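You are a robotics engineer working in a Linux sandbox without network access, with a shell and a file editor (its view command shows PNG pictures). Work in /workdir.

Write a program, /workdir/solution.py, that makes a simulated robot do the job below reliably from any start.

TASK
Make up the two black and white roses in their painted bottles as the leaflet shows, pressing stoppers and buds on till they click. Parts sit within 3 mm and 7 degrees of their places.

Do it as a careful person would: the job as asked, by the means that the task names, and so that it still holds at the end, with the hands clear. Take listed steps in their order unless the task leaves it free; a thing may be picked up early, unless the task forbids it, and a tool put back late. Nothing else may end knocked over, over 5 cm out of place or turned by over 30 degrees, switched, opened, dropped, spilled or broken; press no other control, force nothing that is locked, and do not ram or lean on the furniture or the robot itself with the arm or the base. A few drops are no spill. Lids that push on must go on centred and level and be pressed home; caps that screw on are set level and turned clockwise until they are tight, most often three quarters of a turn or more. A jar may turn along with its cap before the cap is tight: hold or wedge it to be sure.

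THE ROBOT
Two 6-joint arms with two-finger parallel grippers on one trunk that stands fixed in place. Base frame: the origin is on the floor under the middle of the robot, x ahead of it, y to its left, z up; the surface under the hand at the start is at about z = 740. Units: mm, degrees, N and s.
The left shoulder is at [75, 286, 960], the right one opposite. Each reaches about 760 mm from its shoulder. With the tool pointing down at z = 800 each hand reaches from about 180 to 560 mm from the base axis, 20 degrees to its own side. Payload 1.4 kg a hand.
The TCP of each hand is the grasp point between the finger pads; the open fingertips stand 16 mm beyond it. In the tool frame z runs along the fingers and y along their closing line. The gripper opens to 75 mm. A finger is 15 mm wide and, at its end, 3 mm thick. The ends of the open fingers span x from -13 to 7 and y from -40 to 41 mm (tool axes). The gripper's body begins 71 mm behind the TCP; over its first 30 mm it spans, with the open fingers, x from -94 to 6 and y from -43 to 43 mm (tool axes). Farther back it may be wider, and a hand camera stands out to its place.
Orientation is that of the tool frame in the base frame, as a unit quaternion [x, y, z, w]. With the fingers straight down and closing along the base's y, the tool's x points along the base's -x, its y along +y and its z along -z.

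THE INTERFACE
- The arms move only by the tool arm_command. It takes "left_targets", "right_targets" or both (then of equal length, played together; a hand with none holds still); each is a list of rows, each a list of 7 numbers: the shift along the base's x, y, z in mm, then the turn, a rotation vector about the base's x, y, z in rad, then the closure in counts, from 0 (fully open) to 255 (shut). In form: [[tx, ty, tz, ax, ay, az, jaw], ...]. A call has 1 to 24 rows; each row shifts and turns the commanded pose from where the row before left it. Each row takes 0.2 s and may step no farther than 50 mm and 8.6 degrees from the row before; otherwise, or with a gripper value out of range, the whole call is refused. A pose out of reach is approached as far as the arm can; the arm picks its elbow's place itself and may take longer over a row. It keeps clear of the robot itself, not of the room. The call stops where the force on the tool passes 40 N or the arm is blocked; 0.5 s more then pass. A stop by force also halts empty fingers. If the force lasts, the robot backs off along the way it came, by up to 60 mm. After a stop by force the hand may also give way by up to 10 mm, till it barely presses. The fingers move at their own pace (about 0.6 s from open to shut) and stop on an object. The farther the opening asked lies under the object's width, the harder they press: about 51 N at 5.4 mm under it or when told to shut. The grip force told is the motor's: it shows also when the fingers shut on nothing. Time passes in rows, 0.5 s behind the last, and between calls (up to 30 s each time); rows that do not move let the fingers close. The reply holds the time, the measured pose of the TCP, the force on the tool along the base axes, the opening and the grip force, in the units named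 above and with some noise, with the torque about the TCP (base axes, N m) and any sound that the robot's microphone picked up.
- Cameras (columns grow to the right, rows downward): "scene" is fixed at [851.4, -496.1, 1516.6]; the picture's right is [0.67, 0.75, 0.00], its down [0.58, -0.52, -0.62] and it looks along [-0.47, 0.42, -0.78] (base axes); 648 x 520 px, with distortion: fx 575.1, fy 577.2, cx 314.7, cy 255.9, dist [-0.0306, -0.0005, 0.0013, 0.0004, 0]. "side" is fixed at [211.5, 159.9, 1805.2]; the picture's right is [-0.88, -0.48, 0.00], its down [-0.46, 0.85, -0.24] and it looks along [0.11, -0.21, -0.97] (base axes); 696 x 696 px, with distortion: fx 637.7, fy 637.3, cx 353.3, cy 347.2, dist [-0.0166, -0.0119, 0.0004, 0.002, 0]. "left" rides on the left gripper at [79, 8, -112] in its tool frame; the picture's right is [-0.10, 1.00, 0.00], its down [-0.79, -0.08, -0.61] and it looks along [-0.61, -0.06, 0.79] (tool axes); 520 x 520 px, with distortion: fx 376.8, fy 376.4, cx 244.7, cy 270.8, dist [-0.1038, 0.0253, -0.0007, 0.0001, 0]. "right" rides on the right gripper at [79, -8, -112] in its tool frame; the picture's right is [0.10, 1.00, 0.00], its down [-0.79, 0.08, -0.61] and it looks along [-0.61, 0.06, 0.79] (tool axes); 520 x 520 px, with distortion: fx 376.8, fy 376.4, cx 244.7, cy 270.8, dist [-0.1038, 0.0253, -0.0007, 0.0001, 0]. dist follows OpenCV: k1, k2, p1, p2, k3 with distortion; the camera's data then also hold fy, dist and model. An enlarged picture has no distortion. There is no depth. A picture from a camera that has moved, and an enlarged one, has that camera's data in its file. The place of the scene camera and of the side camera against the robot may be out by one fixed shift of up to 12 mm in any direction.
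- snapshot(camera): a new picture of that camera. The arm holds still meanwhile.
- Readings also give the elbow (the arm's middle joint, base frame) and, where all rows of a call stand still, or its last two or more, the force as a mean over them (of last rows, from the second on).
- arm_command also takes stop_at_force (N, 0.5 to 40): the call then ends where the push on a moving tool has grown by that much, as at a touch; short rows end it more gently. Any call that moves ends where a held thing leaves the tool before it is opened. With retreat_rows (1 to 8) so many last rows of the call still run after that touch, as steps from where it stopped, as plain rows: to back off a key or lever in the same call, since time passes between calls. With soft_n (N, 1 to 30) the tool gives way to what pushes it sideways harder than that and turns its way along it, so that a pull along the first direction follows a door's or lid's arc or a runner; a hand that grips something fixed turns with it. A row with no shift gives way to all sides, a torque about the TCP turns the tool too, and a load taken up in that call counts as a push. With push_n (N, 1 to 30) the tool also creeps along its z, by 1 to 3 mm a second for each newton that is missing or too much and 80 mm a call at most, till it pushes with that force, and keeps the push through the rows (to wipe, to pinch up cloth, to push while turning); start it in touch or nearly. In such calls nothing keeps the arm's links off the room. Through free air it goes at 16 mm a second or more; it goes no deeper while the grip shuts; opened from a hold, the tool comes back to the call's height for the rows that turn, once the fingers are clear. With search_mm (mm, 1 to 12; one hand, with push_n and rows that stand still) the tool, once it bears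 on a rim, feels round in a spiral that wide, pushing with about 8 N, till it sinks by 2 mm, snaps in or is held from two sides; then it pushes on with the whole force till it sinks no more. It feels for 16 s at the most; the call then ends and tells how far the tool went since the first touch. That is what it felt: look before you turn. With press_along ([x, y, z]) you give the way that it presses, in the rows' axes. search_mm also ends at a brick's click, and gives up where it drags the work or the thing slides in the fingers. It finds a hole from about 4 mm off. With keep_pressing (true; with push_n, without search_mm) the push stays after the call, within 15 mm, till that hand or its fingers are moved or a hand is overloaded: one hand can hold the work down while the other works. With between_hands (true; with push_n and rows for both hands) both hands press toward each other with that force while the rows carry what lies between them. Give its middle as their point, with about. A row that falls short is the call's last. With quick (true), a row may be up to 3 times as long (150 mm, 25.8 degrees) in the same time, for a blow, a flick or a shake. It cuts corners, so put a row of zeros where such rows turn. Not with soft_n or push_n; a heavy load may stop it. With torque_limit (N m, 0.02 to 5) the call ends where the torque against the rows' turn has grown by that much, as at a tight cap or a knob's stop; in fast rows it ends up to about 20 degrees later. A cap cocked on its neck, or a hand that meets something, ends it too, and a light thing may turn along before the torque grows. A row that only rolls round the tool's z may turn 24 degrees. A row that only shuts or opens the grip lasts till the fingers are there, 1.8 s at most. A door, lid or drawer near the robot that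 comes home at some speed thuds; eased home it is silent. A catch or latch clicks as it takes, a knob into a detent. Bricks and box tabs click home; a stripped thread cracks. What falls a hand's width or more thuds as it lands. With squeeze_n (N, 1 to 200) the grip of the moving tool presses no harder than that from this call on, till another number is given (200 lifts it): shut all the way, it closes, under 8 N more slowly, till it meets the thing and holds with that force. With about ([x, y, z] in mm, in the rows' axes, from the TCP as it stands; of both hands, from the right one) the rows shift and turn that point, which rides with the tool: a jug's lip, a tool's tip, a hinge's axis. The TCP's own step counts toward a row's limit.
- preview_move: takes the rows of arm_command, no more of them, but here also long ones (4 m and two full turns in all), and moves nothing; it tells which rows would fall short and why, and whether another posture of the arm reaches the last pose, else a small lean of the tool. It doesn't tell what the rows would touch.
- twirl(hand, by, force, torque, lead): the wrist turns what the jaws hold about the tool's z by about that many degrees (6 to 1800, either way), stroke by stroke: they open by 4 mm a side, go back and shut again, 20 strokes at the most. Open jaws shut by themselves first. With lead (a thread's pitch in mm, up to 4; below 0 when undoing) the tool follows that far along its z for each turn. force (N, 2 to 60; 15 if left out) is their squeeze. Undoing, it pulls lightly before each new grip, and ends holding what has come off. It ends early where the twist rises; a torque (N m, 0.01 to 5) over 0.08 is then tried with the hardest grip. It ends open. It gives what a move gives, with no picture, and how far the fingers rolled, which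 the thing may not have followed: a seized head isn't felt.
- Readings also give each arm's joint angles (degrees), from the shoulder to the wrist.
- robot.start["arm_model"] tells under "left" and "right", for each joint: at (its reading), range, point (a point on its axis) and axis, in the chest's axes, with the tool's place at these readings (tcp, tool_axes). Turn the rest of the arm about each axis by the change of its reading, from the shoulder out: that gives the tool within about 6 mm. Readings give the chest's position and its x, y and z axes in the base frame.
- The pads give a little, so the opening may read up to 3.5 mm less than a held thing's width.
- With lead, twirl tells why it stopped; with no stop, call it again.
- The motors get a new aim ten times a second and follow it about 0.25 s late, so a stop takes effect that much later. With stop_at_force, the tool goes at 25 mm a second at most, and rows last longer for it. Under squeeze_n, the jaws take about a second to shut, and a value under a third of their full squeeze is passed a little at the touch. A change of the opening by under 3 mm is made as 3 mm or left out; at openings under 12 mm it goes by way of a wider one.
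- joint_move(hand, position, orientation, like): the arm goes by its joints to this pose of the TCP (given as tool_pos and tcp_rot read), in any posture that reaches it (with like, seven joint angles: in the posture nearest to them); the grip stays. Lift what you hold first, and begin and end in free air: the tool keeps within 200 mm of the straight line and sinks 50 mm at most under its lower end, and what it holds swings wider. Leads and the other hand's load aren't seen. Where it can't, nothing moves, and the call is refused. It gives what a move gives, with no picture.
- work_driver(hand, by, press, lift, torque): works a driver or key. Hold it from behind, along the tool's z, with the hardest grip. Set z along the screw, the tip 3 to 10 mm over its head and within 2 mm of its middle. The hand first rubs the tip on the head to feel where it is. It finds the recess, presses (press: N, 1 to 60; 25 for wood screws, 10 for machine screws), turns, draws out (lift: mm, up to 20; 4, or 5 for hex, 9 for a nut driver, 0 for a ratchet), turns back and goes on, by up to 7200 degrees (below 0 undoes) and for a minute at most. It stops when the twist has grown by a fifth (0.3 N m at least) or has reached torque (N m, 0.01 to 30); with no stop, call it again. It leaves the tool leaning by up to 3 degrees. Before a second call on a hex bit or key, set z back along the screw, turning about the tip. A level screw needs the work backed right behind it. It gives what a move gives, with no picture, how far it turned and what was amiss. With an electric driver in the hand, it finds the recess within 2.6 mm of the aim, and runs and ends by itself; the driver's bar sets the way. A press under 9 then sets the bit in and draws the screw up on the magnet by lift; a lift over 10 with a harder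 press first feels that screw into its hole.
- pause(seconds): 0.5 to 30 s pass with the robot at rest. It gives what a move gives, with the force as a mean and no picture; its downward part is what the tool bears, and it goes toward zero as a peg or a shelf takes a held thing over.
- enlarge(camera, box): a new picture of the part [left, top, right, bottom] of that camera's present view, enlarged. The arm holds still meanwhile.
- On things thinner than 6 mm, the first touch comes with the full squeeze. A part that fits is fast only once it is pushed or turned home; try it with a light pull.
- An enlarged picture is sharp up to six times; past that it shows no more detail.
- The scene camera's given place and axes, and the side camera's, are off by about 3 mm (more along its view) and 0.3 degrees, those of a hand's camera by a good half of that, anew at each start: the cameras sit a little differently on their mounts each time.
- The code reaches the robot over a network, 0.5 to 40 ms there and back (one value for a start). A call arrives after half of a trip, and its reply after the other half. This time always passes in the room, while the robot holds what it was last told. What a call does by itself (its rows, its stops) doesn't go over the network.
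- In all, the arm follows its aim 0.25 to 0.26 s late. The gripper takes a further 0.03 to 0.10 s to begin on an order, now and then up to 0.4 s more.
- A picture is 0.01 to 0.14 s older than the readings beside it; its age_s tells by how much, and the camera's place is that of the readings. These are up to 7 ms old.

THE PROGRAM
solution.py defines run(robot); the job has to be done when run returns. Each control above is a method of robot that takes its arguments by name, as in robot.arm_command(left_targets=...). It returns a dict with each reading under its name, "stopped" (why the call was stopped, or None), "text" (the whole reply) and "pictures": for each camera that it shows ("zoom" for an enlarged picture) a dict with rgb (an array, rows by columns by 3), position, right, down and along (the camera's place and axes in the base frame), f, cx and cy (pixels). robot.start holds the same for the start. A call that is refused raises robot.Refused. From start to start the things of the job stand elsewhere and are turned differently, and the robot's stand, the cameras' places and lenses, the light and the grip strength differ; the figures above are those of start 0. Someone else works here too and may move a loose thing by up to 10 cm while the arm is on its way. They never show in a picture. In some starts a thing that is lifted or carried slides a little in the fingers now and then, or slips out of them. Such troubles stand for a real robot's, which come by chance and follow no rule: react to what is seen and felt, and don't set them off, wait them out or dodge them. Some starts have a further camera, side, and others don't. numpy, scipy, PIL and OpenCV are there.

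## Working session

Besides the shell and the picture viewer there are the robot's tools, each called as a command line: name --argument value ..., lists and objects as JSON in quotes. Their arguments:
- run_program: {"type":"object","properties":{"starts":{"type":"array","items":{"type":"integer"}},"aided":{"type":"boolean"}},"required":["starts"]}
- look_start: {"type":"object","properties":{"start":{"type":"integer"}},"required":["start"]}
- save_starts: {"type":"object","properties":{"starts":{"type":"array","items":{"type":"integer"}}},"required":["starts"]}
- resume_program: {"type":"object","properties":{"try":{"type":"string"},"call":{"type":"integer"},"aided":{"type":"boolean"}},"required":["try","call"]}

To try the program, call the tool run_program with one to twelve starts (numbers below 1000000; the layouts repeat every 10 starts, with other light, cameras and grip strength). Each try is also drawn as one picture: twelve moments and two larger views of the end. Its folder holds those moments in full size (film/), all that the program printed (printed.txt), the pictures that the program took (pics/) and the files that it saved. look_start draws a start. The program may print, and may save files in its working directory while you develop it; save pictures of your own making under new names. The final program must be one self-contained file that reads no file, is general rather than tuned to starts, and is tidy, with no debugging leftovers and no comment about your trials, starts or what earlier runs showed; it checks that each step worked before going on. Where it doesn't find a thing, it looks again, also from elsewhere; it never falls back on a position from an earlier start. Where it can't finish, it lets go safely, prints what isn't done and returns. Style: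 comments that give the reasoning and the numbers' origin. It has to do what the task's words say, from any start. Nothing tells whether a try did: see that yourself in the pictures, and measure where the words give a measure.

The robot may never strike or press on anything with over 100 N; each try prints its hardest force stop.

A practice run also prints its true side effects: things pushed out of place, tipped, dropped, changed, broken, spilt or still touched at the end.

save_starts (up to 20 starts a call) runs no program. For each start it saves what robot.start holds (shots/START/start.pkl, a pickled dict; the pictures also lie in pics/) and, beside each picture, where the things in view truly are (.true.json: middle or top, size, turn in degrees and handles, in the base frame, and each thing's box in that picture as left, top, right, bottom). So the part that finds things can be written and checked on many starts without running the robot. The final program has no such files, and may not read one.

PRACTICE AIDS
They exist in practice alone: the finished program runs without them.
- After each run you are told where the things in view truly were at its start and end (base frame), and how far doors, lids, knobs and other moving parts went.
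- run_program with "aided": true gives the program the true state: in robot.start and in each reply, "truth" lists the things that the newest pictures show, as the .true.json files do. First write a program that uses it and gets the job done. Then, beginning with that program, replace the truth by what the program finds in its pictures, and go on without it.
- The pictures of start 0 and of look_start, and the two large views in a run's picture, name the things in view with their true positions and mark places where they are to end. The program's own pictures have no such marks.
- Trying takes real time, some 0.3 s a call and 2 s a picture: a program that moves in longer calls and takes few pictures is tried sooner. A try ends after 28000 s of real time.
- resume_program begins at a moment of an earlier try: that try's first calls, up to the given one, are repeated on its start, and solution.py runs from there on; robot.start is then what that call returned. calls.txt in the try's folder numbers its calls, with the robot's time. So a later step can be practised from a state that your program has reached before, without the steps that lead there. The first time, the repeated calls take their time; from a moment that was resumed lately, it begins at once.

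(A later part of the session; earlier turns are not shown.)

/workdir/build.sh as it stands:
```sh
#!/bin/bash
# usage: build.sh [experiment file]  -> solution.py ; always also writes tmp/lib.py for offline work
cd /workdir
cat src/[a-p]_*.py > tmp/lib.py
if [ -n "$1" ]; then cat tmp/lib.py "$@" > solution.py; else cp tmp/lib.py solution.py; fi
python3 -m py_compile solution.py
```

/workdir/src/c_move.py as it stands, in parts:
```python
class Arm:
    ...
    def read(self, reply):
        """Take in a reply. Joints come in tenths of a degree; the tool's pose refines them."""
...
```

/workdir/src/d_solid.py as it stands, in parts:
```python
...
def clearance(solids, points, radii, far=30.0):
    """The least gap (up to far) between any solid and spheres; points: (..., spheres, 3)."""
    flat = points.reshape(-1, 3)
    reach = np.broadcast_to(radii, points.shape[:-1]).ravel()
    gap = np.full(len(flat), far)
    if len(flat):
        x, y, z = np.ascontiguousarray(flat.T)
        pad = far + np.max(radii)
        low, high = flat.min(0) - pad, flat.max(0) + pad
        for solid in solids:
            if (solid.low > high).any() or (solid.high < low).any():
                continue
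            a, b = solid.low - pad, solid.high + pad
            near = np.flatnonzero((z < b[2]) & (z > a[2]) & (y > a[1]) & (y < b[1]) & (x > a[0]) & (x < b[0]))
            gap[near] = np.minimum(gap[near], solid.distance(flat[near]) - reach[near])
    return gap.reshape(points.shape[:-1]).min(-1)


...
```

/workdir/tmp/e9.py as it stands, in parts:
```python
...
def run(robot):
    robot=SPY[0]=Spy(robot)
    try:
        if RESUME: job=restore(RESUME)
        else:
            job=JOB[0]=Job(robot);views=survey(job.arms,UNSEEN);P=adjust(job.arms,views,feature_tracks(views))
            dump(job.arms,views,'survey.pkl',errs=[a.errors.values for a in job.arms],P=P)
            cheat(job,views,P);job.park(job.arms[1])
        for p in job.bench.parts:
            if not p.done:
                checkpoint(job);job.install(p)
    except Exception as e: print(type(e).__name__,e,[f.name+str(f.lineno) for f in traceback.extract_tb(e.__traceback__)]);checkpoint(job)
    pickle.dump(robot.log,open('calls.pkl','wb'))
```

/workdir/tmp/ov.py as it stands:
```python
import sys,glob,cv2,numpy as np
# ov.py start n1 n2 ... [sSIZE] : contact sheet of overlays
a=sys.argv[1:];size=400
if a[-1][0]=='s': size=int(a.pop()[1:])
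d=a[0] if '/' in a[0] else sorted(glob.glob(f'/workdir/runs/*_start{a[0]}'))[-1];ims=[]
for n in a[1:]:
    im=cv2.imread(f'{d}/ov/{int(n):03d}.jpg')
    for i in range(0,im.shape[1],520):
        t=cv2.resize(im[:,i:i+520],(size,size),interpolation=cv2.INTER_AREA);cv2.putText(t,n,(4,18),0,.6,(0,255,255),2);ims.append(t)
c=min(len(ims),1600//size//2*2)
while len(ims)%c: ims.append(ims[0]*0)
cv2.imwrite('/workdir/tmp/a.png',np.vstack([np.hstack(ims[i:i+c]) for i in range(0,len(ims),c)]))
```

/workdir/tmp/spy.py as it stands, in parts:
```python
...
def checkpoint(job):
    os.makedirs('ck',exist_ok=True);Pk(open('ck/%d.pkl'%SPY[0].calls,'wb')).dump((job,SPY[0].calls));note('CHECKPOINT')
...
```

```bash
cd /workdir && ls runs/018_start26 && tail -5 runs/018_start26/calls.txt | cut -c1-300; diff runs/018_start26/solution.py solution.py | head; sed -n 1420,1424p solution.py; sed -n 1274,1277p solution.py; sed -n 668,671p solution.py
```

```text
calls.pkl
calls.txt
ck
film
film.png
log.txt
ov
pics
printed.txt
solution.py
85 163.2 s arm_command
86 164.7 s arm_command
87 165.8 s arm_command
88 169.1 s arm_command
89 170.9 s arm_command
    def bring(self, arm, part, plan):
        """Carry the part over its place, with the other hand looking on from the side."""
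        travel = self.bench.travel(part)
        self.move(arm, arm.errors.joints(shifted(plan.place, (travel + HOVER) * Z)))
        part.T = arm.tool @ part.grip
    def move(self, arm, q, rest=4):
        for margin in (14, 25, 25):
            if arm.go(self.space(arm).path(q, margin), rest):
                return
                    short.append(next(j for j in range(len(way) - 1, i, -1) if j == i + 1 or free_part(way[i], way[j])[1]))
                return [way[i] for i in short[1:]]
        raise Trouble("no free path for the %s arm" % self.arm.name)
```

```bash
cd /workdir && python3 - <<'E'
s=open('tmp/e9.py').read()
s=s.replace("""    except Exception as e: print(type(e).__name__,e,[f.name+str(f.lineno) for f in traceback.extract_tb(e.__traceback__)]);checkpoint(job)""",
"""    except Exception as e:
        print(type(e).__name__,e,[f.name+str(f.lineno) for f in traceback.extract_tb(e.__traceback__)]);checkpoint(job)
        tb=e.__traceback__
        while tb.tb_next: tb=tb.tb_next
        open('locals.txt','w').write('\\n'.join('%s=%s'%(k,str(v)[:300]) for k,v in tb.tb_frame.f_locals.items()))""")
open('tmp/e9.py','w').write(s)
E
./build.sh tmp/spy.py tmp/e9.py
```

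```text
(no output)
```

resume_program --try "017_start26" --call 81 --aided true

```text
start 26: the program ran to its end; ended at 170 s after 7 calls; force stops 0; side effects: rose plate is still touched; picture: runs/019_start26/film.png
truly, at the start (base frame, mm): bud bottle middle [518.0, 114.0, 806.0], turned 82.0 degrees; leaf sprig middle [573.0, 282.0, 763.0], turned -83.0 degrees; stem sleeve middle [364.0, -334.0, 763.0], turned 148.0 degrees; calyx middle [370.0, 119.0, 754.0], turned 60.0 degrees; large petal cup middle [440.0, -195.0, 762.0], turned 143.0 degrees; medium petal cup middle [460.0, 238.0, 762.0], turned -129.0 degrees; small petal cup middle [501.0, -407.0, 752.0], turned 24.0 degrees; bud bottle middle [566.0, -122.0, 796.0], turned 117.0 degrees; leaf sprig middle [392.0, -133.0, 763.0], turned -2.0 degrees; stem sleeve middle [473.0, 184.0, 763.0], turned -25.0 degrees; calyx middle [404.0, -281.0, 754.0], turned 30.0 degrees; large petal cup middle [295.0, 219.0, 762.0], turned 73.0 degrees; medium petal cup middle [643.0, -270.0, 753.0], turned -178.0 degrees; small petal cup middle [273.0, 85.0, 753.0], turned 143.0 degrees; name plate middle [545.0, -5.0, 772.0], turned -90.0 degrees; stopper stem middle [525.0, 235.0, 809.0], turned -90.0 degrees
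truly, at the end (base frame, mm): bud bottle middle [518.0, 114.0, 806.0], turned 82.0 degrees; leaf sprig middle [573.0, 282.0, 763.0], turned -83.0 degrees; stem sleeve middle [364.0, -334.0, 763.0], turned 148.0 degrees; calyx middle [370.0, 119.0, 754.0], turned 60.0 degrees; large petal cup middle [440.0, -195.0, 762.0], turned 143.0 degrees; medium petal cup middle [460.0, 238.0, 762.0], turned -129.0 degrees; small petal cup middle [501.0, -407.0, 752.0], turned 24.0 degrees; bud bottle middle [566.0, -122.0, 796.0], turned 117.0 degrees; leaf sprig middle [392.0, -133.0, 763.0], turned -2.0 degrees; stem sleeve middle [473.0, 184.0, 763.0], turned -25.0 degrees; calyx middle [404.0, -281.0, 754.0], turned 30.0 degrees; large petal cup middle [295.0, 219.0, 762.0], turned 73.0 degrees; medium petal cup middle [643.0, -270.0, 753.0], turned -178.0 degrees; small petal cup middle [273.0, 85.0, 753.0], turned 143.0 degrees; name plate middle [546.0, -5.0, 807.0], turned -90.0 degrees; stopper stem middle [525.0, 235.0, 809.0], turned -90.0 degrees
Trouble no free path for the right arm ['run1591', 'install1474', 'bring1423', 'move1276', 'path670']
```

```bash
cd /workdir && cat runs/019_start26/locals.txt; cat runs/019_start26/log.txt
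```

```text
self=<<run_path>.Space object at 0x7f83d57c97f0>
goal=[ 46.78333911  29.25293177 103.73591729  22.46471493 110.54425295
  44.09244286]
margin=14
start=[ 33.93545326  55.52802219  59.12273568  37.22315485 105.16343789
  32.50304498]
low=[-148.  -88.    2.  -88.    2. -118.]
high=[173. 118. 175.  88. 178. 118.]
rng=Generator(PCG64)
trees=[[[array([ 33.93545326,  55.52802219,  59.12273568,  37.22315485,
       105.16343789,  32.50304498])], [array([ 33.93545326,  55.52802219,  59.12273568,  37.22315485,
       105.16343789,  32.50304498]), array([ 39.42735388,  39.32407581,  80.22214471,  22.92617677,
       115.24653505,  70.3238591
count=599
far=[[array([ 33.93545326,  55.52802219,  59.12273568,  37.22315485,
       105.16343789,  32.50304498])], [array([ 33.93545326,  55.52802219,  59.12273568,  37.22315485,
       105.16343789,  32.50304498]), array([ 39.42735388,  39.32407581,  80.22214471,  22.92617677,
       115.24653505,  70.32385916
branch=[array([ 46.78333911,  29.25293177, 103.73591729,  22.46471493,
       110.54425295,  44.09244286])]
line=[]
_=False
match=[array([ 46.78333911,  29.25293177, 103.73591729,  22.46471493,
       110.54425295,  44.09244286])]
aim=[ 27.21155547  21.93778481  56.5126407   34.66732729 105.28121226
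  32.75728099]
end_gaps=[19.05670148 12.63037897]
ends=[[ 33.93545326  55.52802219  59.12273568  37.22315485 105.16343789
   32.50304498]
 [ 46.78333911  29.25293177 103.73591729  22.46471493 110.54425295
   44.09244286]]
free_part=<function Space.path.<locals>.free_part at 0x7f83e9d03c40>
own=[[array([ 46.78333911,  29.25293177, 103.73591729,  22.46471493,
       110.54425295,  44.09244286])]]  81  153.9 CHECKPOINT  
  81  153.9 plan  arm=right pitch=-31.7 opening=66.0 back=45.0 drop=0.5 q=[46.8,32.6,106.0,16.9,110.6,44.1] 
  83  159.4 pre-grasp black name plate support=0.56 moved=[2.0,-2.2,0.2,-0.4,0.4,-0.6] #1
  86  164.9 at grasp  miss=[0.3,-0.5,-0.4,-0.1,0.3,0.1] 
  87  168.2 shut  gap=49.3 grip=16.6 
  88  169.9 lifted  gap=49.3 grip=16.6 
  88  169.9 CHECKPOINT  
```

```bash
cd /workdir && sed -i 's/gap = np.full(len(flat), far)/gap = np.full(len(flat), far, float)/' src/d_solid.py && ./build.sh tmp/spy.py tmp/e9.py
```

```text
(no output)
```

resume_program --try "017_start26" --call 81 --aided true

```text
start 26: the program ran to its end; ended at 770 s after 426 calls; force stops 0; side effects: rose calyx0 is still touched; picture: runs/020_start26/film.png
truly, at the start (base frame, mm): bud bottle middle [518.0, 114.0, 806.0], turned 82.0 degrees; leaf sprig middle [573.0, 282.0, 763.0], turned -83.0 degrees; stem sleeve middle [364.0, -334.0, 763.0], turned 148.0 degrees; calyx middle [370.0, 119.0, 754.0], turned 60.0 degrees; large petal cup middle [440.0, -195.0, 762.0], turned 143.0 degrees; medium petal cup middle [460.0, 238.0, 762.0], turned -129.0 degrees; small petal cup middle [501.0, -407.0, 752.0], turned 24.0 degrees; bud bottle middle [566.0, -122.0, 796.0], turned 117.0 degrees; leaf sprig middle [392.0, -133.0, 763.0], turned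 -2.0 degrees; stem sleeve middle [473.0, 184.0, 763.0], turned -25.0 degrees; calyx middle [404.0, -281.0, 754.0], turned 30.0 degrees; large petal cup middle [295.0, 219.0, 762.0], turned 73.0 degrees; medium petal cup middle [643.0, -270.0, 753.0], turned -178.0 degrees; small petal cup middle [273.0, 85.0, 753.0], turned 143.0 degrees; name plate middle [545.0, -5.0, 772.0], turned -90.0 degrees; stopper stem middle [525.0, 235.0, 809.0], turned -90.0 degrees
truly, at the end (base frame, mm): bud bottle middle [433.0, 47.0, 818.0], turned 63.0 degrees; leaf sprig middle [434.0, 47.0, 904.0], turned -52.0 degrees; stem sleeve middle [154.0, 83.0, 52.0], turned -77.0 degrees; calyx middle [432.0, 49.0, 986.0], turned 63.0 degrees; large petal cup middle [440.0, -195.0, 762.0], turned 143.0 degrees; medium petal cup middle [460.0, 238.0, 762.0], turned -129.0 degrees; small petal cup middle [501.0, -407.0, 752.0], turned 24.0 degrees; bud bottle middle [442.0, -53.0, 812.0], turned -148.0 degrees; leaf sprig middle [364.0, -90.0, 759.0], turned 95.0 degrees; stem sleeve middle [433.0, 48.0, 923.0], turned -67.0 degrees; calyx middle [404.0, -281.0, 754.0], turned 30.0 degrees; large petal cup middle [295.0, 219.0, 762.0], turned 73.0 degrees; medium petal cup middle [643.0, -270.0, 753.0], turned -178.0 degrees; small petal cup middle [273.0, 86.0, 753.0], turned 143.0 degrees; stopper stem middle [433.0, 47.0, 921.0], turned -159.0 degrees; rose bud middle [484.0, 332.0, 758.0], turned -12.0 degrees
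Trouble the lime calyx would not go in ['run1591', 'install1480']
```

```bash
cd /workdir; cat $(ls -d runs/* | tail -1)/log.txt | cut -c1-220
```

```text
  81  153.9 CHECKPOINT  
  81  153.9 plan  arm=right pitch=-31.7 opening=66.0 back=45.0 drop=0.5 q=[46.8,32.6,106.0,16.9,110.6,44.1] 
  83  159.3 pre-grasp black name plate support=0.56 moved=[2.4,-2.3,0.1,-0.4,-0.5,-0.6] #1
  90  170.0 at grasp  miss=[-0.1,0.1,0.0,0.1,0.6,-0.1] 
  91  173.4 shut  gap=49.3 grip=15.6 
  92  175.1 lifted  gap=49.3 grip=16.1 
  96  182.9 measure black name plate support=[0.78,0.66] seen=[0.8,0.92] moved=[0.5,0.2,1.4,0.3,-0.4,0.5] host=[1.2,0.2,-0.5,-0.0,-0.1,0.1] off=[-0.5,-4.8,13.7,-0.1,0.7,0.2] #2
 111  201.5 settled  ok=True miss=[0.1,-0.2,-0.6,-0.0,0.0,0.1] 
 113  201.5 measure black name plate support=[0.72,0.58] seen=[0.78,0.65] moved=[0.8,-0.1,0.3,0.1,-0.1,0.1] host=[1.1,-0.0,0.2,-0.0,-0.1,0.2] off=[0.4,1.1,3.2,0.1,-0.0,-0.2] #3
 120  209.3 settled  ok=True miss=[-0.0,-0.1,-0.7,-0.0,0.1,0.1] 
 122  209.3 measure black name plate support=[0.72,0.56] seen=[0.77,0.64] moved=[0.8,-0.0,-0.0,-0.0,0.1,-0.0] host=[0.7,-0.3,0.4,-0.0,-0.1,0.1] off=[0.9,1.3,2.9,0.0,0.0,-0.2] #4
 123  211.5 dipped  force=[-2.7,-4.1,0.9] off=[-0.7,-0.5,-2.5,-0.5,0.5,-0.2] 
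 125  211.5 measure black name plate support=[0.73,0.58] seen=[0.5,0.48] moved=[0.4,-0.1,0.2,-0.0,0.7,-0.1] host=[0.4,-0.2,-0.3,-0.0,-0.1,0.1] off=[-0.7,-0.3,-2.0,-0.6,1.2,-0.4] #5
 126  213.6 down  force=[0.4,-0.2,2.9] off=[-0.4,0.3,2.5,0.2,0.3,-0.0] click=False 
 130  217.6 placed black name plate support=[0.71,0.64] off=[0.2,0.5,-0.5,0.3,-0.3,0.0] #6
 130  217.6 CHECKPOINT  
 130  217.6 plan  arm=left pitch=-24.5 opening=61.4 back=45.0 drop=0.5 q=[35.1,35.1,96.7,25.2,98.5,25.1] 
 133  225.4 pre-grasp pink bottle support=0.61 moved=[0.4,0.3,0.1,0.0,0.9,0.6] #7
 136  230.8 at grasp  miss=[0.3,0.5,-0.5,-0.3,0.6,-0.1] 
 137  233.5 shut  gap=44.0 grip=34.5 
 138  235.2 lifted  gap=44.0 grip=34.7 
 143  246.5 measure pink bottle support=[0.67,0.75] seen=[0.83,0.57] moved=[0.2,0.5,1.1,-0.1,-1.1,-0.5] host=[-2.3,0.0,-0.6,0.0,-0.0,0.1] off=[-2.6,3.6,8.3,0.0,0.6,-0.0] #8
 150  255.9 settled  ok=True miss=[0.1,0.1,-0.5,0.4,0.1,-0.5] 
 152  255.9 measure pink bottle support=[0.66,0.72] seen=[0.86,0.55] moved=[0.3,-0.0,0.3,-0.0,-0.1,-0.2] host=[-0.8,0.2,-0.3,0.1,-0.0,-0.1] off=[1.7,-1.0,3.4,-0.5,-0.2,-0.0] #9
 153  258.0 dipped  force=[-1.0,0.5,1.9] off=[-0.6,0.8,-3.3,0.0,0.6,0.0] 
 155  258.0 measure pink bottle support=[0.6,0.68] seen=[0.43,0.37] moved=[-0.2,-0.0,0.0,-0.1,0.1,-0.1] host=[0.2,-0.1,0.1,0.1,0.0,-0.1] off=[-1.0,0.9,-3.4,-0.1,0.7,0.0] #10
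 156  260.0 down  force=[1.2,0.2,3.9] off=[1.0,0.5,3.3,0.1,-0.3,0.1] click=False 
 160  264.7 placed pink bottle support=[0.56,0.71] off=[-0.5,0.5,2.7,-0.0,0.5,-22.9] #11
 160  264.7 CHECKPOINT  
 160  264.7 plan  arm=right pitch=-25.0 opening=61.4 back=45.0 drop=0.5 q=[28.8,39.6,89.8,40.7,64.4,-69.5] 
 164  277.2 pre-grasp blue bottle support=0.59 moved=[1.2,-2.4,-0.2,-0.0,1.2,0.9] #12
 168  284.1 at grasp  miss=[0.2,-0.0,-0.2,0.8,0.7,0.2] 
 169  286.8 shut  gap=43.7 grip=34.6 
 170  288.5 lifted  gap=43.7 grip=34.1 
 175  300.3 measure blue bottle support=[0.65,0.68] seen=[0.9,0.57] moved=[0.1,-0.4,0.5,0.7,-0.1,-2.0] host=[-0.3,1.1,-0.5,-0.0,0.0,-0.1] off=[-2.1,-6.0,13.3,-0.5,1.5,0.0] #13
 180  306.8 settled  ok=True miss=[-0.4,0.3,-0.8,-0.1,0.1,-0.1] 
 182  306.8 measure blue bottle support=[0.66,0.67] seen=[0.89,0.5] moved=[0.2,-0.1,-0.1,-0.1,-0.2,0.1] host=[-0.3,-0.0,0.4,-0.0,0.0,0.1] off=[1.8,0.1,2.7,0.1,-0.3,-0.0] #14
 187  312.7 settled  ok=True miss=[-0.1,0.0,-0.2,-0.2,0.1,0.3] 
 189  312.7 measure blue bottle support=[0.67,0.69] seen=[0.89,0.48] moved=[-0.0,0.2,0.2,0.1,0.0,0.0] host=[0.5,-0.6,0.1,-0.0,-0.0,0.1] off=[0.4,1.3,2.7,0.2,-0.1,0.0] #15
 190  314.8 dipped  force=[-2.5,-1.5,2.1] off=[-1.8,-0.0,-2.9,-0.1,0.5,-0.0] 
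 192  314.8 measure blue bottle support=[0.58,0.64] seen=[0.41,0.33] moved=[0.0,0.0,-0.0,-0.1,0.0,-0.1] host=[0.3,-0.5,0.4,0.0,0.0,0.1] off=[-2.1,0.4,-3.2,-0.3,0.5,-0.0] #16
 193  316.8 down  force=[3.8,0.4,9.5] off=[-1.7,1.1,12.3,-0.1,0.5,0.0] click=False 
 197  321.7 placed blue bottle support=[0.48,0.69] off=[0.4,0.0,2.2,-0.6,0.4,92.4] #17
 197  321.7 CHECKPOINT  
 197  321.7 plan  arm=left pitch=-45.4 opening=41.2 back=45.0 drop=0.5 q=[30.6,13.4,118.5,2.9,78.3,-8.6] 
 200  330.3 pre-grasp black stopper stem support=0.55 moved=[1.2,0.4,-0.1,-0.1,-0.3,0.1] #18
 202  334.2 at grasp  miss=[0.8,0.7,-1.1,0.1,0.4,0.1] 
 203  336.5 shut  gap=22.7 grip=60.2 
 204  338.2 lifted  gap=22.7 grip=60.0 
 209  349.2 measure black stopper stem support=[0.5,0.5] seen=[0.39,1.34] moved=[-2.3,2.7,2.2,3.8,3.7,-0.3] host=[-1.4,0.3,-0.9,-0.0,0.7,-0.0] off=[-0.2,5.0,18.0,3.9,2.9,-0.0] #19
 215  357.6 settled  ok=True miss=[0.3,-0.4,0.1,0.2,-0.5,0.5] 
 217  357.6 measure black stopper stem support=[0.45,0.52] seen=[0.4,1.06] moved=[0.5,-0.6,0.3,-0.0,-0.0,-0.0] host=[1.0,1.3,-0.3,0.6,-0.3,0.0] off=[0.2,-0.6,3.0,-0.9,0.7,0.0] #20
 218  359.6 dipped  force=[-2.3,-0.3,2.0] off=[-0.8,0.1,-3.3,-0.5,1.5,0.0] 
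 220  359.6 measure black stopper stem support=[0.5,0.52] seen=[0.32,0.85] moved=[0.3,-0.1,0.1,0.2,0.1,-0.0] host=[-0.4,-1.2,0.6,-0.3,0.4,-0.0] off=[-1.0,0.6,-3.8,0.0,1.2,0.0] #21
 221  361.5 down  force=[0.6,0.4,3.3] off=[-0.5,0.5,1.1,0.1,0.2,-0.1] click=False 
 222  362.4 press  depth=4.0 force=[-0.3,0.9,1.8] moved=[-0.1,-0.1,0.0,-0.0,-0.0,-0.0] click=False ok=True 
 223  363.3 press  depth=8.0 force=[-0.3,-0.5,3.3] moved=[0.1,-0.2,0.1,-0.1,-0.1,-0.0] click=False ok=True 
 224  364.2 press  depth=12.0 force=[-0.9,0.8,4.5] moved=[1.6,-1.1,0.2,-0.5,-0.8,-0.1] click=False ok=True 
 225  365.1 press  depth=16.0 force=[0.0,0.9,4.6] moved=[4.3,-2.3,0.2,-0.9,-1.5,-0.0] click=False ok=True 
 226  366.0 press  depth=20.0 force=[-1.7,0.4,4.9] moved=[7.6,-4.3,0.1,-1.5,-2.5,-0.0] click=False ok=True 
 227  366.9 press  depth=24.0 force=[-0.8,0.9,6.7] moved=[9.4,-5.3,0.1,-1.9,-3.2,-0.1] click=False ok=True 
 228  367.9 press  depth=28.0 force=[-1.3,0.2,6.7] moved=[11.3,-6.8,-0.1,-2.4,-4.0,-0.1] click=False ok=True 
 229  368.8 press  depth=32.0 force=[-1.2,0.2,7.2] moved=[13.6,-8.8,-0.2,-2.9,-4.5,-0.3] click=False ok=True 
 230  369.7 press  depth=36.0 force=[-0.6,0.3,6.7] moved=[15.9,-10.7,-0.4,-3.4,-5.2,-0.5] click=False ok=True 
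 231  370.6 press  depth=40.0 force=[-0.8,0.8,7.1] moved=[18.4,-12.9,-1.0,-4.0,-6.0,-0.7] click=False ok=True 
 236  375.9 placed black stopper stem support=[0.66,0.58] off=[0.2,0.2,0.3,-0.9,-0.5,-57.4] #22
 236  375.9 CHECKPOINT  
 236  375.9 plan  arm=right pitch=-44.0 opening=41.2 back=45.0 drop=0.5 q=[37.8,15.5,119.5,2.1,105.1,19.6] 
 239  385.2 pre-grasp white stopper stem support=0.59 moved=[-0.4,1.0,-0.3,-0.1,0.6,0.1] #23
 245  395.1 at grasp  miss=[0.4,-0.5,-0.5,-0.3,0.4,-0.9] 
 246  397.5 shut  gap=22.4 grip=59.8 
 247  399.2 lifted  gap=22.4 grip=60.1 
 251  408.7 measure white stopper stem support=[0.42,0.45] seen=[0.4,1.04] moved=[-2.5,-1.0,1.1,-2.1,4.5,-0.3] host=[-1.5,-0.8,-0.7,0.1,0.7,0.0] off=[0.4,1.6,15.4,-2.0,3.4,0.0] #24
 256  415.6 settled  ok=True miss=[-0.0,-0.5,-1.0,0.1,-0.1,-0.0] 
 258  415.6 measure white stopper stem support=[0.4,0.51] seen=[0.35,0.8] moved=[1.2,0.2,0.4,0.0,-0.4,-0.0] host=[-0.6,0.6,-0.1,0.3,0.3,-0.0] off=[1.9,0.9,4.0,-0.3,-0.6,0.0] #25
 261  419.7 settled  ok=True miss=[0.0,-0.3,-0.5,0.1,0.2,0.3] 
 263  419.7 measure white stopper stem support=[0.43,0.5] seen=[0.37,0.77] moved=[0.3,-0.2,-0.0,-0.3,0.1,-0.0] host=[0.0,0.4,0.4,0.2,0.3,0.0] off=[0.3,0.5,2.6,-0.6,-0.4,0.0] #26
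 264  421.8 dipped  force=[-1.1,-1.7,2.0] off=[-1.2,-0.8,-4.3,-1.2,0.4,0.0] 
 266  421.8 measure white stopper stem support=[0.43,0.52] seen=[0.29,0.59] moved=[0.5,0.1,0.4,0.0,-0.1,-0.0] host=[0.0,-0.3,-0.1,-0.1,0.2,-0.0] off=[-1.0,-0.5,-3.9,-1.1,0.1,0.0] #27
 267  423.6 down  force=[-0.2,0.6,2.8] off=[-1.5,0.8,0.9,-0.4,0.2,-0.0] click=False 
 268  424.6 press  depth=4.0 force=[0.8,1.0,2.7] moved=[0.3,0.2,0.3,0.0,-0.0,0.0] click=False ok=True 
 269  425.5 press  depth=8.0 force=[0.6,0.0,2.7] moved=[0.7,0.6,0.2,0.2,-0.3,0.0] click=False ok=True 
 270  426.4 press  depth=12.0 force=[-1.6,-0.5,5.5] moved=[1.4,1.1,-0.1,0.5,-0.7,0.0] click=False ok=True 
 271  427.3 press  depth=16.0 force=[-2.0,-2.1,6.4] moved=[2.8,1.7,-0.1,0.8,-1.2,-0.1] click=False ok=True 
 272  428.2 press  depth=20.0 force=[-3.3,-1.0,7.1] moved=[5.9,3.2,-0.0,1.2,-2.0,-0.3] click=False ok=True 
 273  429.1 press  depth=24.0 force=[-1.6,-1.8,6.8] moved=[9.1,5.0,0.2,1.6,-2.9,-0.5] click=False ok=True 
 274  430.1 press  depth=28.0 force=[-1.1,-1.5,7.4] moved=[12.7,6.5,0.0,2.1,-3.9,-0.7] click=False ok=True 
 275  431.0 press  depth=32.0 force=[-1.1,-1.2,8.2] moved=[15.6,7.7,-0.3,2.5,-4.7,-1.0] click=False ok=True 
 276  431.9 press  depth=36.0 force=[-2.2,-1.2,8.6] moved=[18.9,9.0,-0.6,2.9,-5.7,-1.1] click=False ok=True 
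 277  432.8 press  depth=40.0 force=[-2.0,-0.8,8.5] moved=[21.9,10.1,-1.1,3.1,-6.5,-1.2] click=False ok=True 
 282  437.9 placed white stopper stem support=[0.09,0.06] off=[1.6,-1.2,-1.6,-1.1,-0.4,35.7] #28
 282  437.9 CHECKPOINT  
 282  437.9 plan  arm=left pitch=-34.8 opening=29.2 back=45.0 drop=0.5 q=[25.8,28.7,84.6,49.1,56.7,-58.3] 
 286  449.1 pre-grasp green leaf sprig support=0.71 moved=[0.7,-0.8,0.1,0.3,-0.1,-0.1] #29
 290  456.0 at grasp  miss=[-0.3,-0.5,0.0,0.9,0.5,0.8] 
 291  459.3 shut  gap=12.3 grip=12.9 
 292  461.0 lifted  gap=12.3 grip=12.4 
 298  477.2 measure green leaf sprig support=[0.67,0.68] seen=[1.04,0.49] moved=[0.3,0.5,1.6,-0.1,-0.2,0.0] host=[-0.3,0.6,-0.9,-0.1,-0.2,-0.0] off=[0.0,-0.4,13.2,0.9,0.8,0.6] #30
 300  479.6 settled  ok=True miss=[-0.2,-0.3,0.4,-0.4,-0.2,-0.0] 
 302  479.6 measure green leaf sprig support=[0.66,0.69] seen=[1.07,0.5] moved=[0.1,-0.4,0.0,-0.1,-0.0,0.0] host=[-0.3,0.2,-0.4,-0.1,0.2,0.0] off=[0.2,-0.5,2.6,0.3,-0.0,0.0] #31
 303  481.6 dipped  force=[-1.5,-1.1,-0.2] off=[0.3,-0.5,-1.5,0.6,0.5,0.0] 
 305  481.6 measure green leaf sprig support=[0.63,0.71] seen=[1.08,0.44] moved=[0.1,-0.3,0.0,-0.1,-0.0,0.0] host=[-0.2,-0.4,0.0,-0.1,0.1,0.0] off=[0.4,-0.5,-1.5,0.6,0.4,0.1] #32
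 306  486.7 down  force=[-0.3,0.0,2.7] off=[-0.9,1.4,1.3,0.3,-0.1,0.1] click=False 
 310  490.5 placed green leaf sprig support=[0.65,0.68] off=[-0.3,0.5,-1.8,-1.5,-0.6,-180.0] #33
 310  490.5 CHECKPOINT  
 310  490.5 plan  arm=right pitch=-32.2 opening=29.2 back=45.0 drop=0.5 q=[26.4,29.7,87.4,46.7,60.9,-58.2] 
 314  501.2 pre-grasp green leaf sprig support=0.68 moved=[0.3,-1.1,-0.4,-0.3,0.1,0.0] #34
 317  506.6 at grasp  miss=[0.5,-0.6,-0.7,0.3,0.3,0.8] 
 318  509.7 shut  gap=12.3 grip=13.2 
 319  511.4 lifted  gap=12.3 grip=12.7 
 324  526.2 measure green leaf sprig support=[0.72,0.16] seen=[1.16,0.45] moved=[0.3,-0.8,-0.1,-0.2,-0.5,-0.1] host=[-0.5,0.4,0.0,-0.0,-0.3,-0.0] off=[1.2,-2.2,13.4,-0.1,0.4,0.5] #35
 328  531.2 settled  ok=True miss=[-0.2,-0.3,-0.9,0.7,0.5,-0.4] 
 330  531.2 measure green leaf sprig support=[0.66,0.19] seen=[1.19,0.46] moved=[0.0,0.2,-0.2,0.1,0.1,0.1] host=[-0.9,0.4,0.8,0.1,-0.3,0.0] off=[1.7,0.3,2.4,-0.6,-0.0,0.5] #36
 332  533.8 settled  ok=True miss=[-0.3,-0.6,-0.2,0.6,-0.7,0.9] 
 334  533.8 measure green leaf sprig support=[0.65,0.18] seen=[1.19,0.44] moved=[0.0,-0.1,0.2,-0.1,0.1,0.0] host=[-0.7,0.2,-0.0,0.1,-0.4,-0.0] off=[1.8,0.5,2.9,-0.8,1.2,-0.9] #37
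 338  539.4 settled  ok=True miss=[-0.2,0.0,-0.3,0.9,-0.6,-1.8] 
 340  539.4 measure green leaf sprig support=[0.66,0.19] seen=[1.19,0.46] moved=[-0.2,0.2,0.3,0.2,0.2,0.2] host=[1.4,-0.0,0.2,0.1,0.3,0.0] off=[-2.0,0.3,2.9,-0.8,0.5,2.1] #38
 353  555.4 settled  ok=True miss=[-0.2,-0.2,-0.8,1.0,-0.5,-0.6] 
 355  555.4 measure green leaf sprig support=[0.66,0.15] seen=[1.18,0.46] moved=[0.2,-1.0,0.9,-0.1,-0.1,-0.2] host=[-0.7,0.1,0.0,-0.1,-0.3,-0.0] off=[1.7,-1.1,4.2,-1.0,0.7,0.4] #39
 359  561.1 settled  ok=True miss=[-0.4,0.2,0.5,0.7,-0.9,-1.2] 
 361  561.1 measure green leaf sprig support=[0.63,0.18] seen=[1.18,0.44] moved=[0.1,-0.4,0.5,-0.0,-0.0,-0.0] host=[0.4,-0.6,0.0,0.0,-0.0,-0.0] off=[0.0,0.0,2.5,-0.7,0.9,1.1] #40
 362  563.2 dipped  force=[-5.9,-2.7,-1.8] off=[-0.0,-0.1,-5.3,-1.2,1.8,1.2] 
 364  563.2 measure green leaf sprig support=[0.62,0.17] seen=[1.18,0.39] moved=[0.1,-0.2,0.4,-0.0,-0.2,-0.1] host=[0.4,-0.4,0.0,-0.0,0.1,-0.0] off=[-0.5,0.0,-4.9,-1.2,1.5,1.1] #41
 365  568.1 down  force=[0.3,0.8,2.6] off=[-1.8,1.5,-0.9,-0.3,0.2,0.4] click=False 
 369  571.9 placed green leaf sprig support=[0.11,0.14] off=[-1.0,0.5,-0.5,-0.2,-0.3,2.5] #42
 369  571.9 CHECKPOINT  
 369  571.9 plan  arm=left pitch=-27.0 opening=28.5 back=45.0 drop=0.5 q=[35.1,24.1,84.8,45.2,97.2,21.1] 
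 372  580.4 pre-grasp green sleeve support=0.84 moved=[0.4,-1.7,0.0,-0.4,0.1,-0.6] #43
 378  590.4 at grasp  miss=[0.3,-0.1,1.1,-0.2,0.9,-0.3] 
 379  593.7 shut  gap=11.5 grip=12.5 
 380  595.5 lifted  gap=11.5 grip=12.7 
 385  607.0 measure green sleeve support=[0.81,0.72] seen=[0.62,0.36] moved=[0.6,-0.0,2.0,-0.1,-0.0,-1.3] host=[-1.0,1.7,-0.8,0.2,-0.1,-0.0] off=[-0.2,-0.7,14.3,0.2,1.1,-0.0] #44
 388  610.9 settled  ok=True miss=[-0.1,-0.5,0.5,0.3,0.1,-0.5] 
 390  610.9 measure green sleeve support=[0.8,0.78] seen=[0.62,0.25] moved=[0.3,0.0,-0.4,-0.0,-0.0,-0.1] host=[-0.2,0.2,0.2,0.1,0.1,0.0] off=[0.4,0.5,1.4,-0.4,-0.2,0.0] #45
 391  613.0 dipped  force=[-0.8,0.3,0.9] off=[-0.8,1.3,-2.1,-0.1,0.2,0.0] 
 393  613.0 measure green sleeve support=[0.79,0.82] seen=[0.61,0.2] moved=[0.0,0.1,0.2,-0.0,0.0,-0.1] host=[0.1,0.2,-0.0,-0.1,-0.2,-0.0] off=[-0.5,1.0,-1.9,-0.1,0.4,-0.0] #46
 394  617.2 down  force=[1.3,0.4,2.0] off=[-1.3,0.9,0.6,-0.3,-0.0,-0.1] click=False 
 398  621.3 placed green sleeve support=[0.71,0.66] off=[-0.3,0.1,0.6,-0.4,0.1,-136.3] #47
 398  621.3 CHECKPOINT  
 398  621.3 plan  arm=right pitch=-23.5 opening=28.5 back=45.0 drop=0.5 q=[35.2,26.9,84.6,46.9,101.4,30.0] 
 401  631.7 pre-grasp green sleeve support=0.81 moved=[-0.3,-1.0,-0.2,-0.2,0.6,1.6] #48
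 405  638.6 at grasp  miss=[0.6,-0.2,-0.2,0.6,-0.1,0.3] 
 406  641.9 shut  gap=11.5 grip=12.8 
 407  643.8 lifted  gap=11.5 grip=12.4 
 412  654.6 measure green sleeve support=[0.78,0.25] seen=[0.73,0.36] moved=[0.3,-0.1,-1.4,-0.6,-0.0,0.1] host=[0.1,0.2,0.1,-0.3,-0.0,-0.0] off=[2.6,0.7,16.0,1.0,-0.5,0.0] #49
 425  671.2 settled  ok=True miss=[0.2,-0.2,-0.6,-0.1,-0.2,-0.3] 
 427  671.2 measure green sleeve support=[0.76,0.21] seen=[0.73,0.25] moved=[-0.1,-0.0,-0.2,-0.1,0.1,0.0] host=[-0.3,0.2,0.0,-0.2,-0.1,-0.0] off=[0.2,-0.5,2.9,0.2,0.4,-0.0] #50
 428  673.2 dipped  force=[-3.7,-2.9,-0.4] off=[0.1,-0.6,-2.5,-0.3,1.0,-0.0] 
 430  673.2 measure green sleeve support=[0.74,0.19] seen=[0.73,0.17] moved=[-0.1,0.1,0.1,0.0,0.0,0.0] host=[-0.4,-0.2,0.0,-0.0,-0.1,-0.0] off=[0.7,-0.5,-2.4,-0.2,1.2,-0.0] #51
 431  677.5 down  force=[1.2,2.3,1.8] off=[-1.2,0.0,-1.9,0.1,0.5,-0.1] click=False 
 435  681.5 placed green sleeve support=[0.18,0.16] off=[-0.3,0.7,1.0,-1.4,-1.7,-54.6] #52
 435  681.5 CHECKPOINT  
 435  681.5 plan  arm=left pitch=-24.3 opening=38.1 back=45.0 drop=0.5 q=[33.6,25.4,78.5,51.5,90.5,7.3] 
 439  695.2 pre-grasp lime calyx support=0.8 moved=[0.7,-0.2,0.2,-0.1,-0.0,0.2] #53
 442  700.7 at grasp  miss=[-0.2,0.2,-0.9,0.7,1.0,0.3] 
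 443  704.0 shut  gap=22.1 grip=14.5 
 444  705.7 lifted  gap=22.1 grip=14.2 
 449  718.8 measure lime calyx support=[0.76,0.66] seen=[0.99,0.37] moved=[-0.5,0.6,1.0,0.0,0.2,0.1] host=[0.1,-0.3,-0.1,0.1,0.0,0.0] off=[-3.2,2.7,14.5,0.4,1.2,0.0] #54
 456  727.2 settled  ok=True miss=[-0.4,0.3,0.7,0.6,0.2,-0.2] 
 458  727.2 measure lime calyx support=[0.74,0.67] seen=[0.96,0.31] moved=[0.7,-0.3,0.1,-0.0,-0.1,-0.0] host=[0.0,0.1,0.3,-0.1,-0.1,0.0] off=[1.1,-0.8,1.7,-0.5,-0.2,0.0] #55
 469  741.1 settled  ok=True miss=[-0.2,0.0,0.4,0.6,0.4,0.4] 
 471  741.1 measure lime calyx support=[0.55,0.64] seen=[0.97,0.29] moved=[0.0,0.0,-0.1,0.1,-0.0,0.0] host=[1.1,-0.8,0.4,0.0,-0.1,0.0] off=[-0.8,0.9,1.5,-0.5,-0.3,-0.0] #56
 473  743.2 settled  ok=True miss=[0.1,-0.4,0.6,0.6,0.5,0.0] 
 475  743.2 measure lime calyx support=[0.52,0.65] seen=[0.99,0.29] moved=[0.1,-0.1,-0.3,0.0,0.0,-0.0] host=[0.4,-0.3,0.3,-0.1,-0.1,-0.0] off=[-0.4,0.6,1.3,-0.5,-0.4,-0.0] #57
 476  745.3 dipped  force=[-0.8,-0.1,0.9] off=[-1.4,1.8,-1.4,-0.3,-0.0,0.1] 
 478  745.3 measure lime calyx support=[0.6,0.72] seen=[1.0,0.26] moved=[0.3,-0.3,0.1,-0.0,0.0,-0.0] host=[0.1,0.3,0.0,-0.1,-0.1,-0.0] off=[-1.0,1.2,-1.3,-0.2,0.1,-0.0] #58
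 481  746.9 measure lime calyx support=[0.63,0.66] seen=[0.95,0.27] moved=[-0.6,0.4,0.2,-0.0,-0.0,-0.0] host=[0.6,-0.3,0.0,-0.0,-0.0,0.0] off=[-3.8,2.8,-1.4,-0.0,0.4,-0.0] #59
 489  757.8 settled  ok=True miss=[0.3,-0.4,0.0,0.6,0.7,0.7] 
 491  757.8 measure lime calyx support=[0.53,0.65] seen=[0.99,0.29] moved=[0.3,-0.1,-0.2,0.1,-0.0,0.1] host=[0.3,-0.2,0.6,-0.0,-0.1,-0.0] off=[-0.3,0.4,1.7,-0.4,-0.6,-0.0] #60
 492  759.8 dipped  force=[-0.8,-0.4,1.9] off=[-0.2,0.7,0.5,-0.3,-0.4,0.0] 
 494  759.8 measure lime calyx support=[0.53,0.64] seen=[0.99,0.27] moved=[-0.2,0.1,-0.0,-0.0,0.0,-0.0] host=[0.6,-0.2,0.0,-0.0,0.0,-0.0] off=[-1.0,0.9,0.4,-0.3,-0.4,-0.0] #61
 497  761.5 measure lime calyx support=[0.58,0.68] seen=[0.95,0.27] moved=[-0.3,0.2,0.3,-0.0,-0.0,0.2] host=[0.2,-0.1,-0.0,-0.1,-0.1,0.0] off=[-3.3,2.5,-0.0,-0.0,0.0,-0.0] #62
 501  766.3 settled  ok=True miss=[0.2,-0.4,0.0,0.7,0.5,0.2] 
 503  766.3 measure lime calyx support=[0.54,0.56] seen=[0.97,0.31] moved=[-0.0,-0.0,-0.1,0.1,0.0,-0.0] host=[0.3,-0.0,0.1,-0.0,-0.1,-0.0] off=[-0.4,0.4,2.3,-0.7,-0.4,-0.0] #63
 504  768.3 dipped  force=[-0.4,-0.2,1.5] off=[-1.6,1.3,-0.5,-0.4,-0.1,-0.0] 
 506  768.3 measure lime calyx support=[0.55,0.66] seen=[0.96,0.27] moved=[0.1,-0.1,-0.2,-0.1,0.0,-0.0] host=[0.1,0.1,0.0,0.1,-0.0,-0.0] off=[-1.6,1.3,-0.6,-0.6,-0.0,-0.0] #64
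 507  770.0 CHECKPOINT  
```

View /workdir/runs/020_start26/film.png

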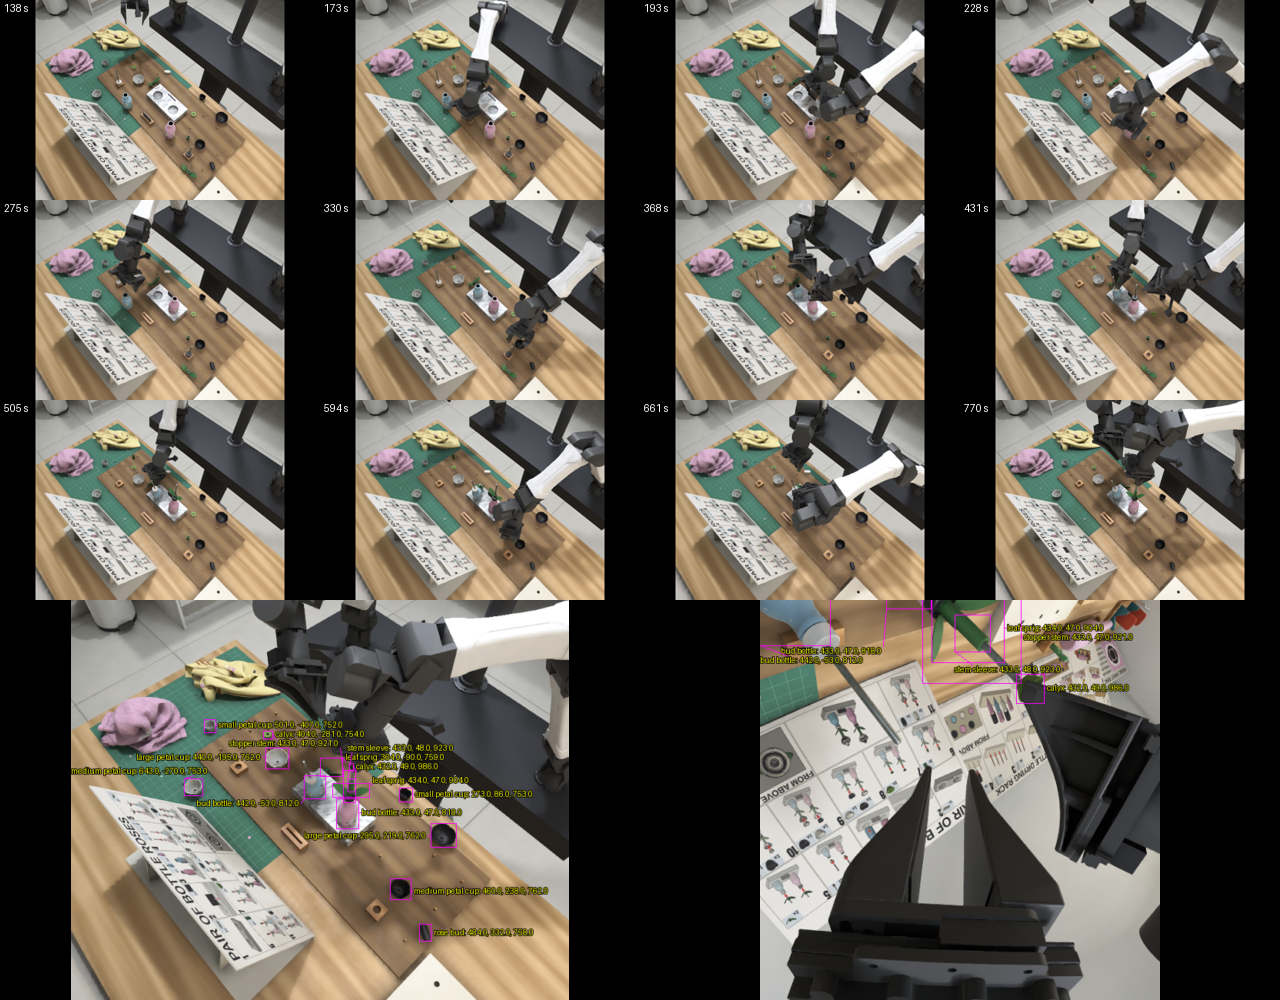

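```bash
cd /workdir && python3 tmp/ov.py 26 3 5 16 17 21 22 28 58 s400
```

```text
(no output)
```

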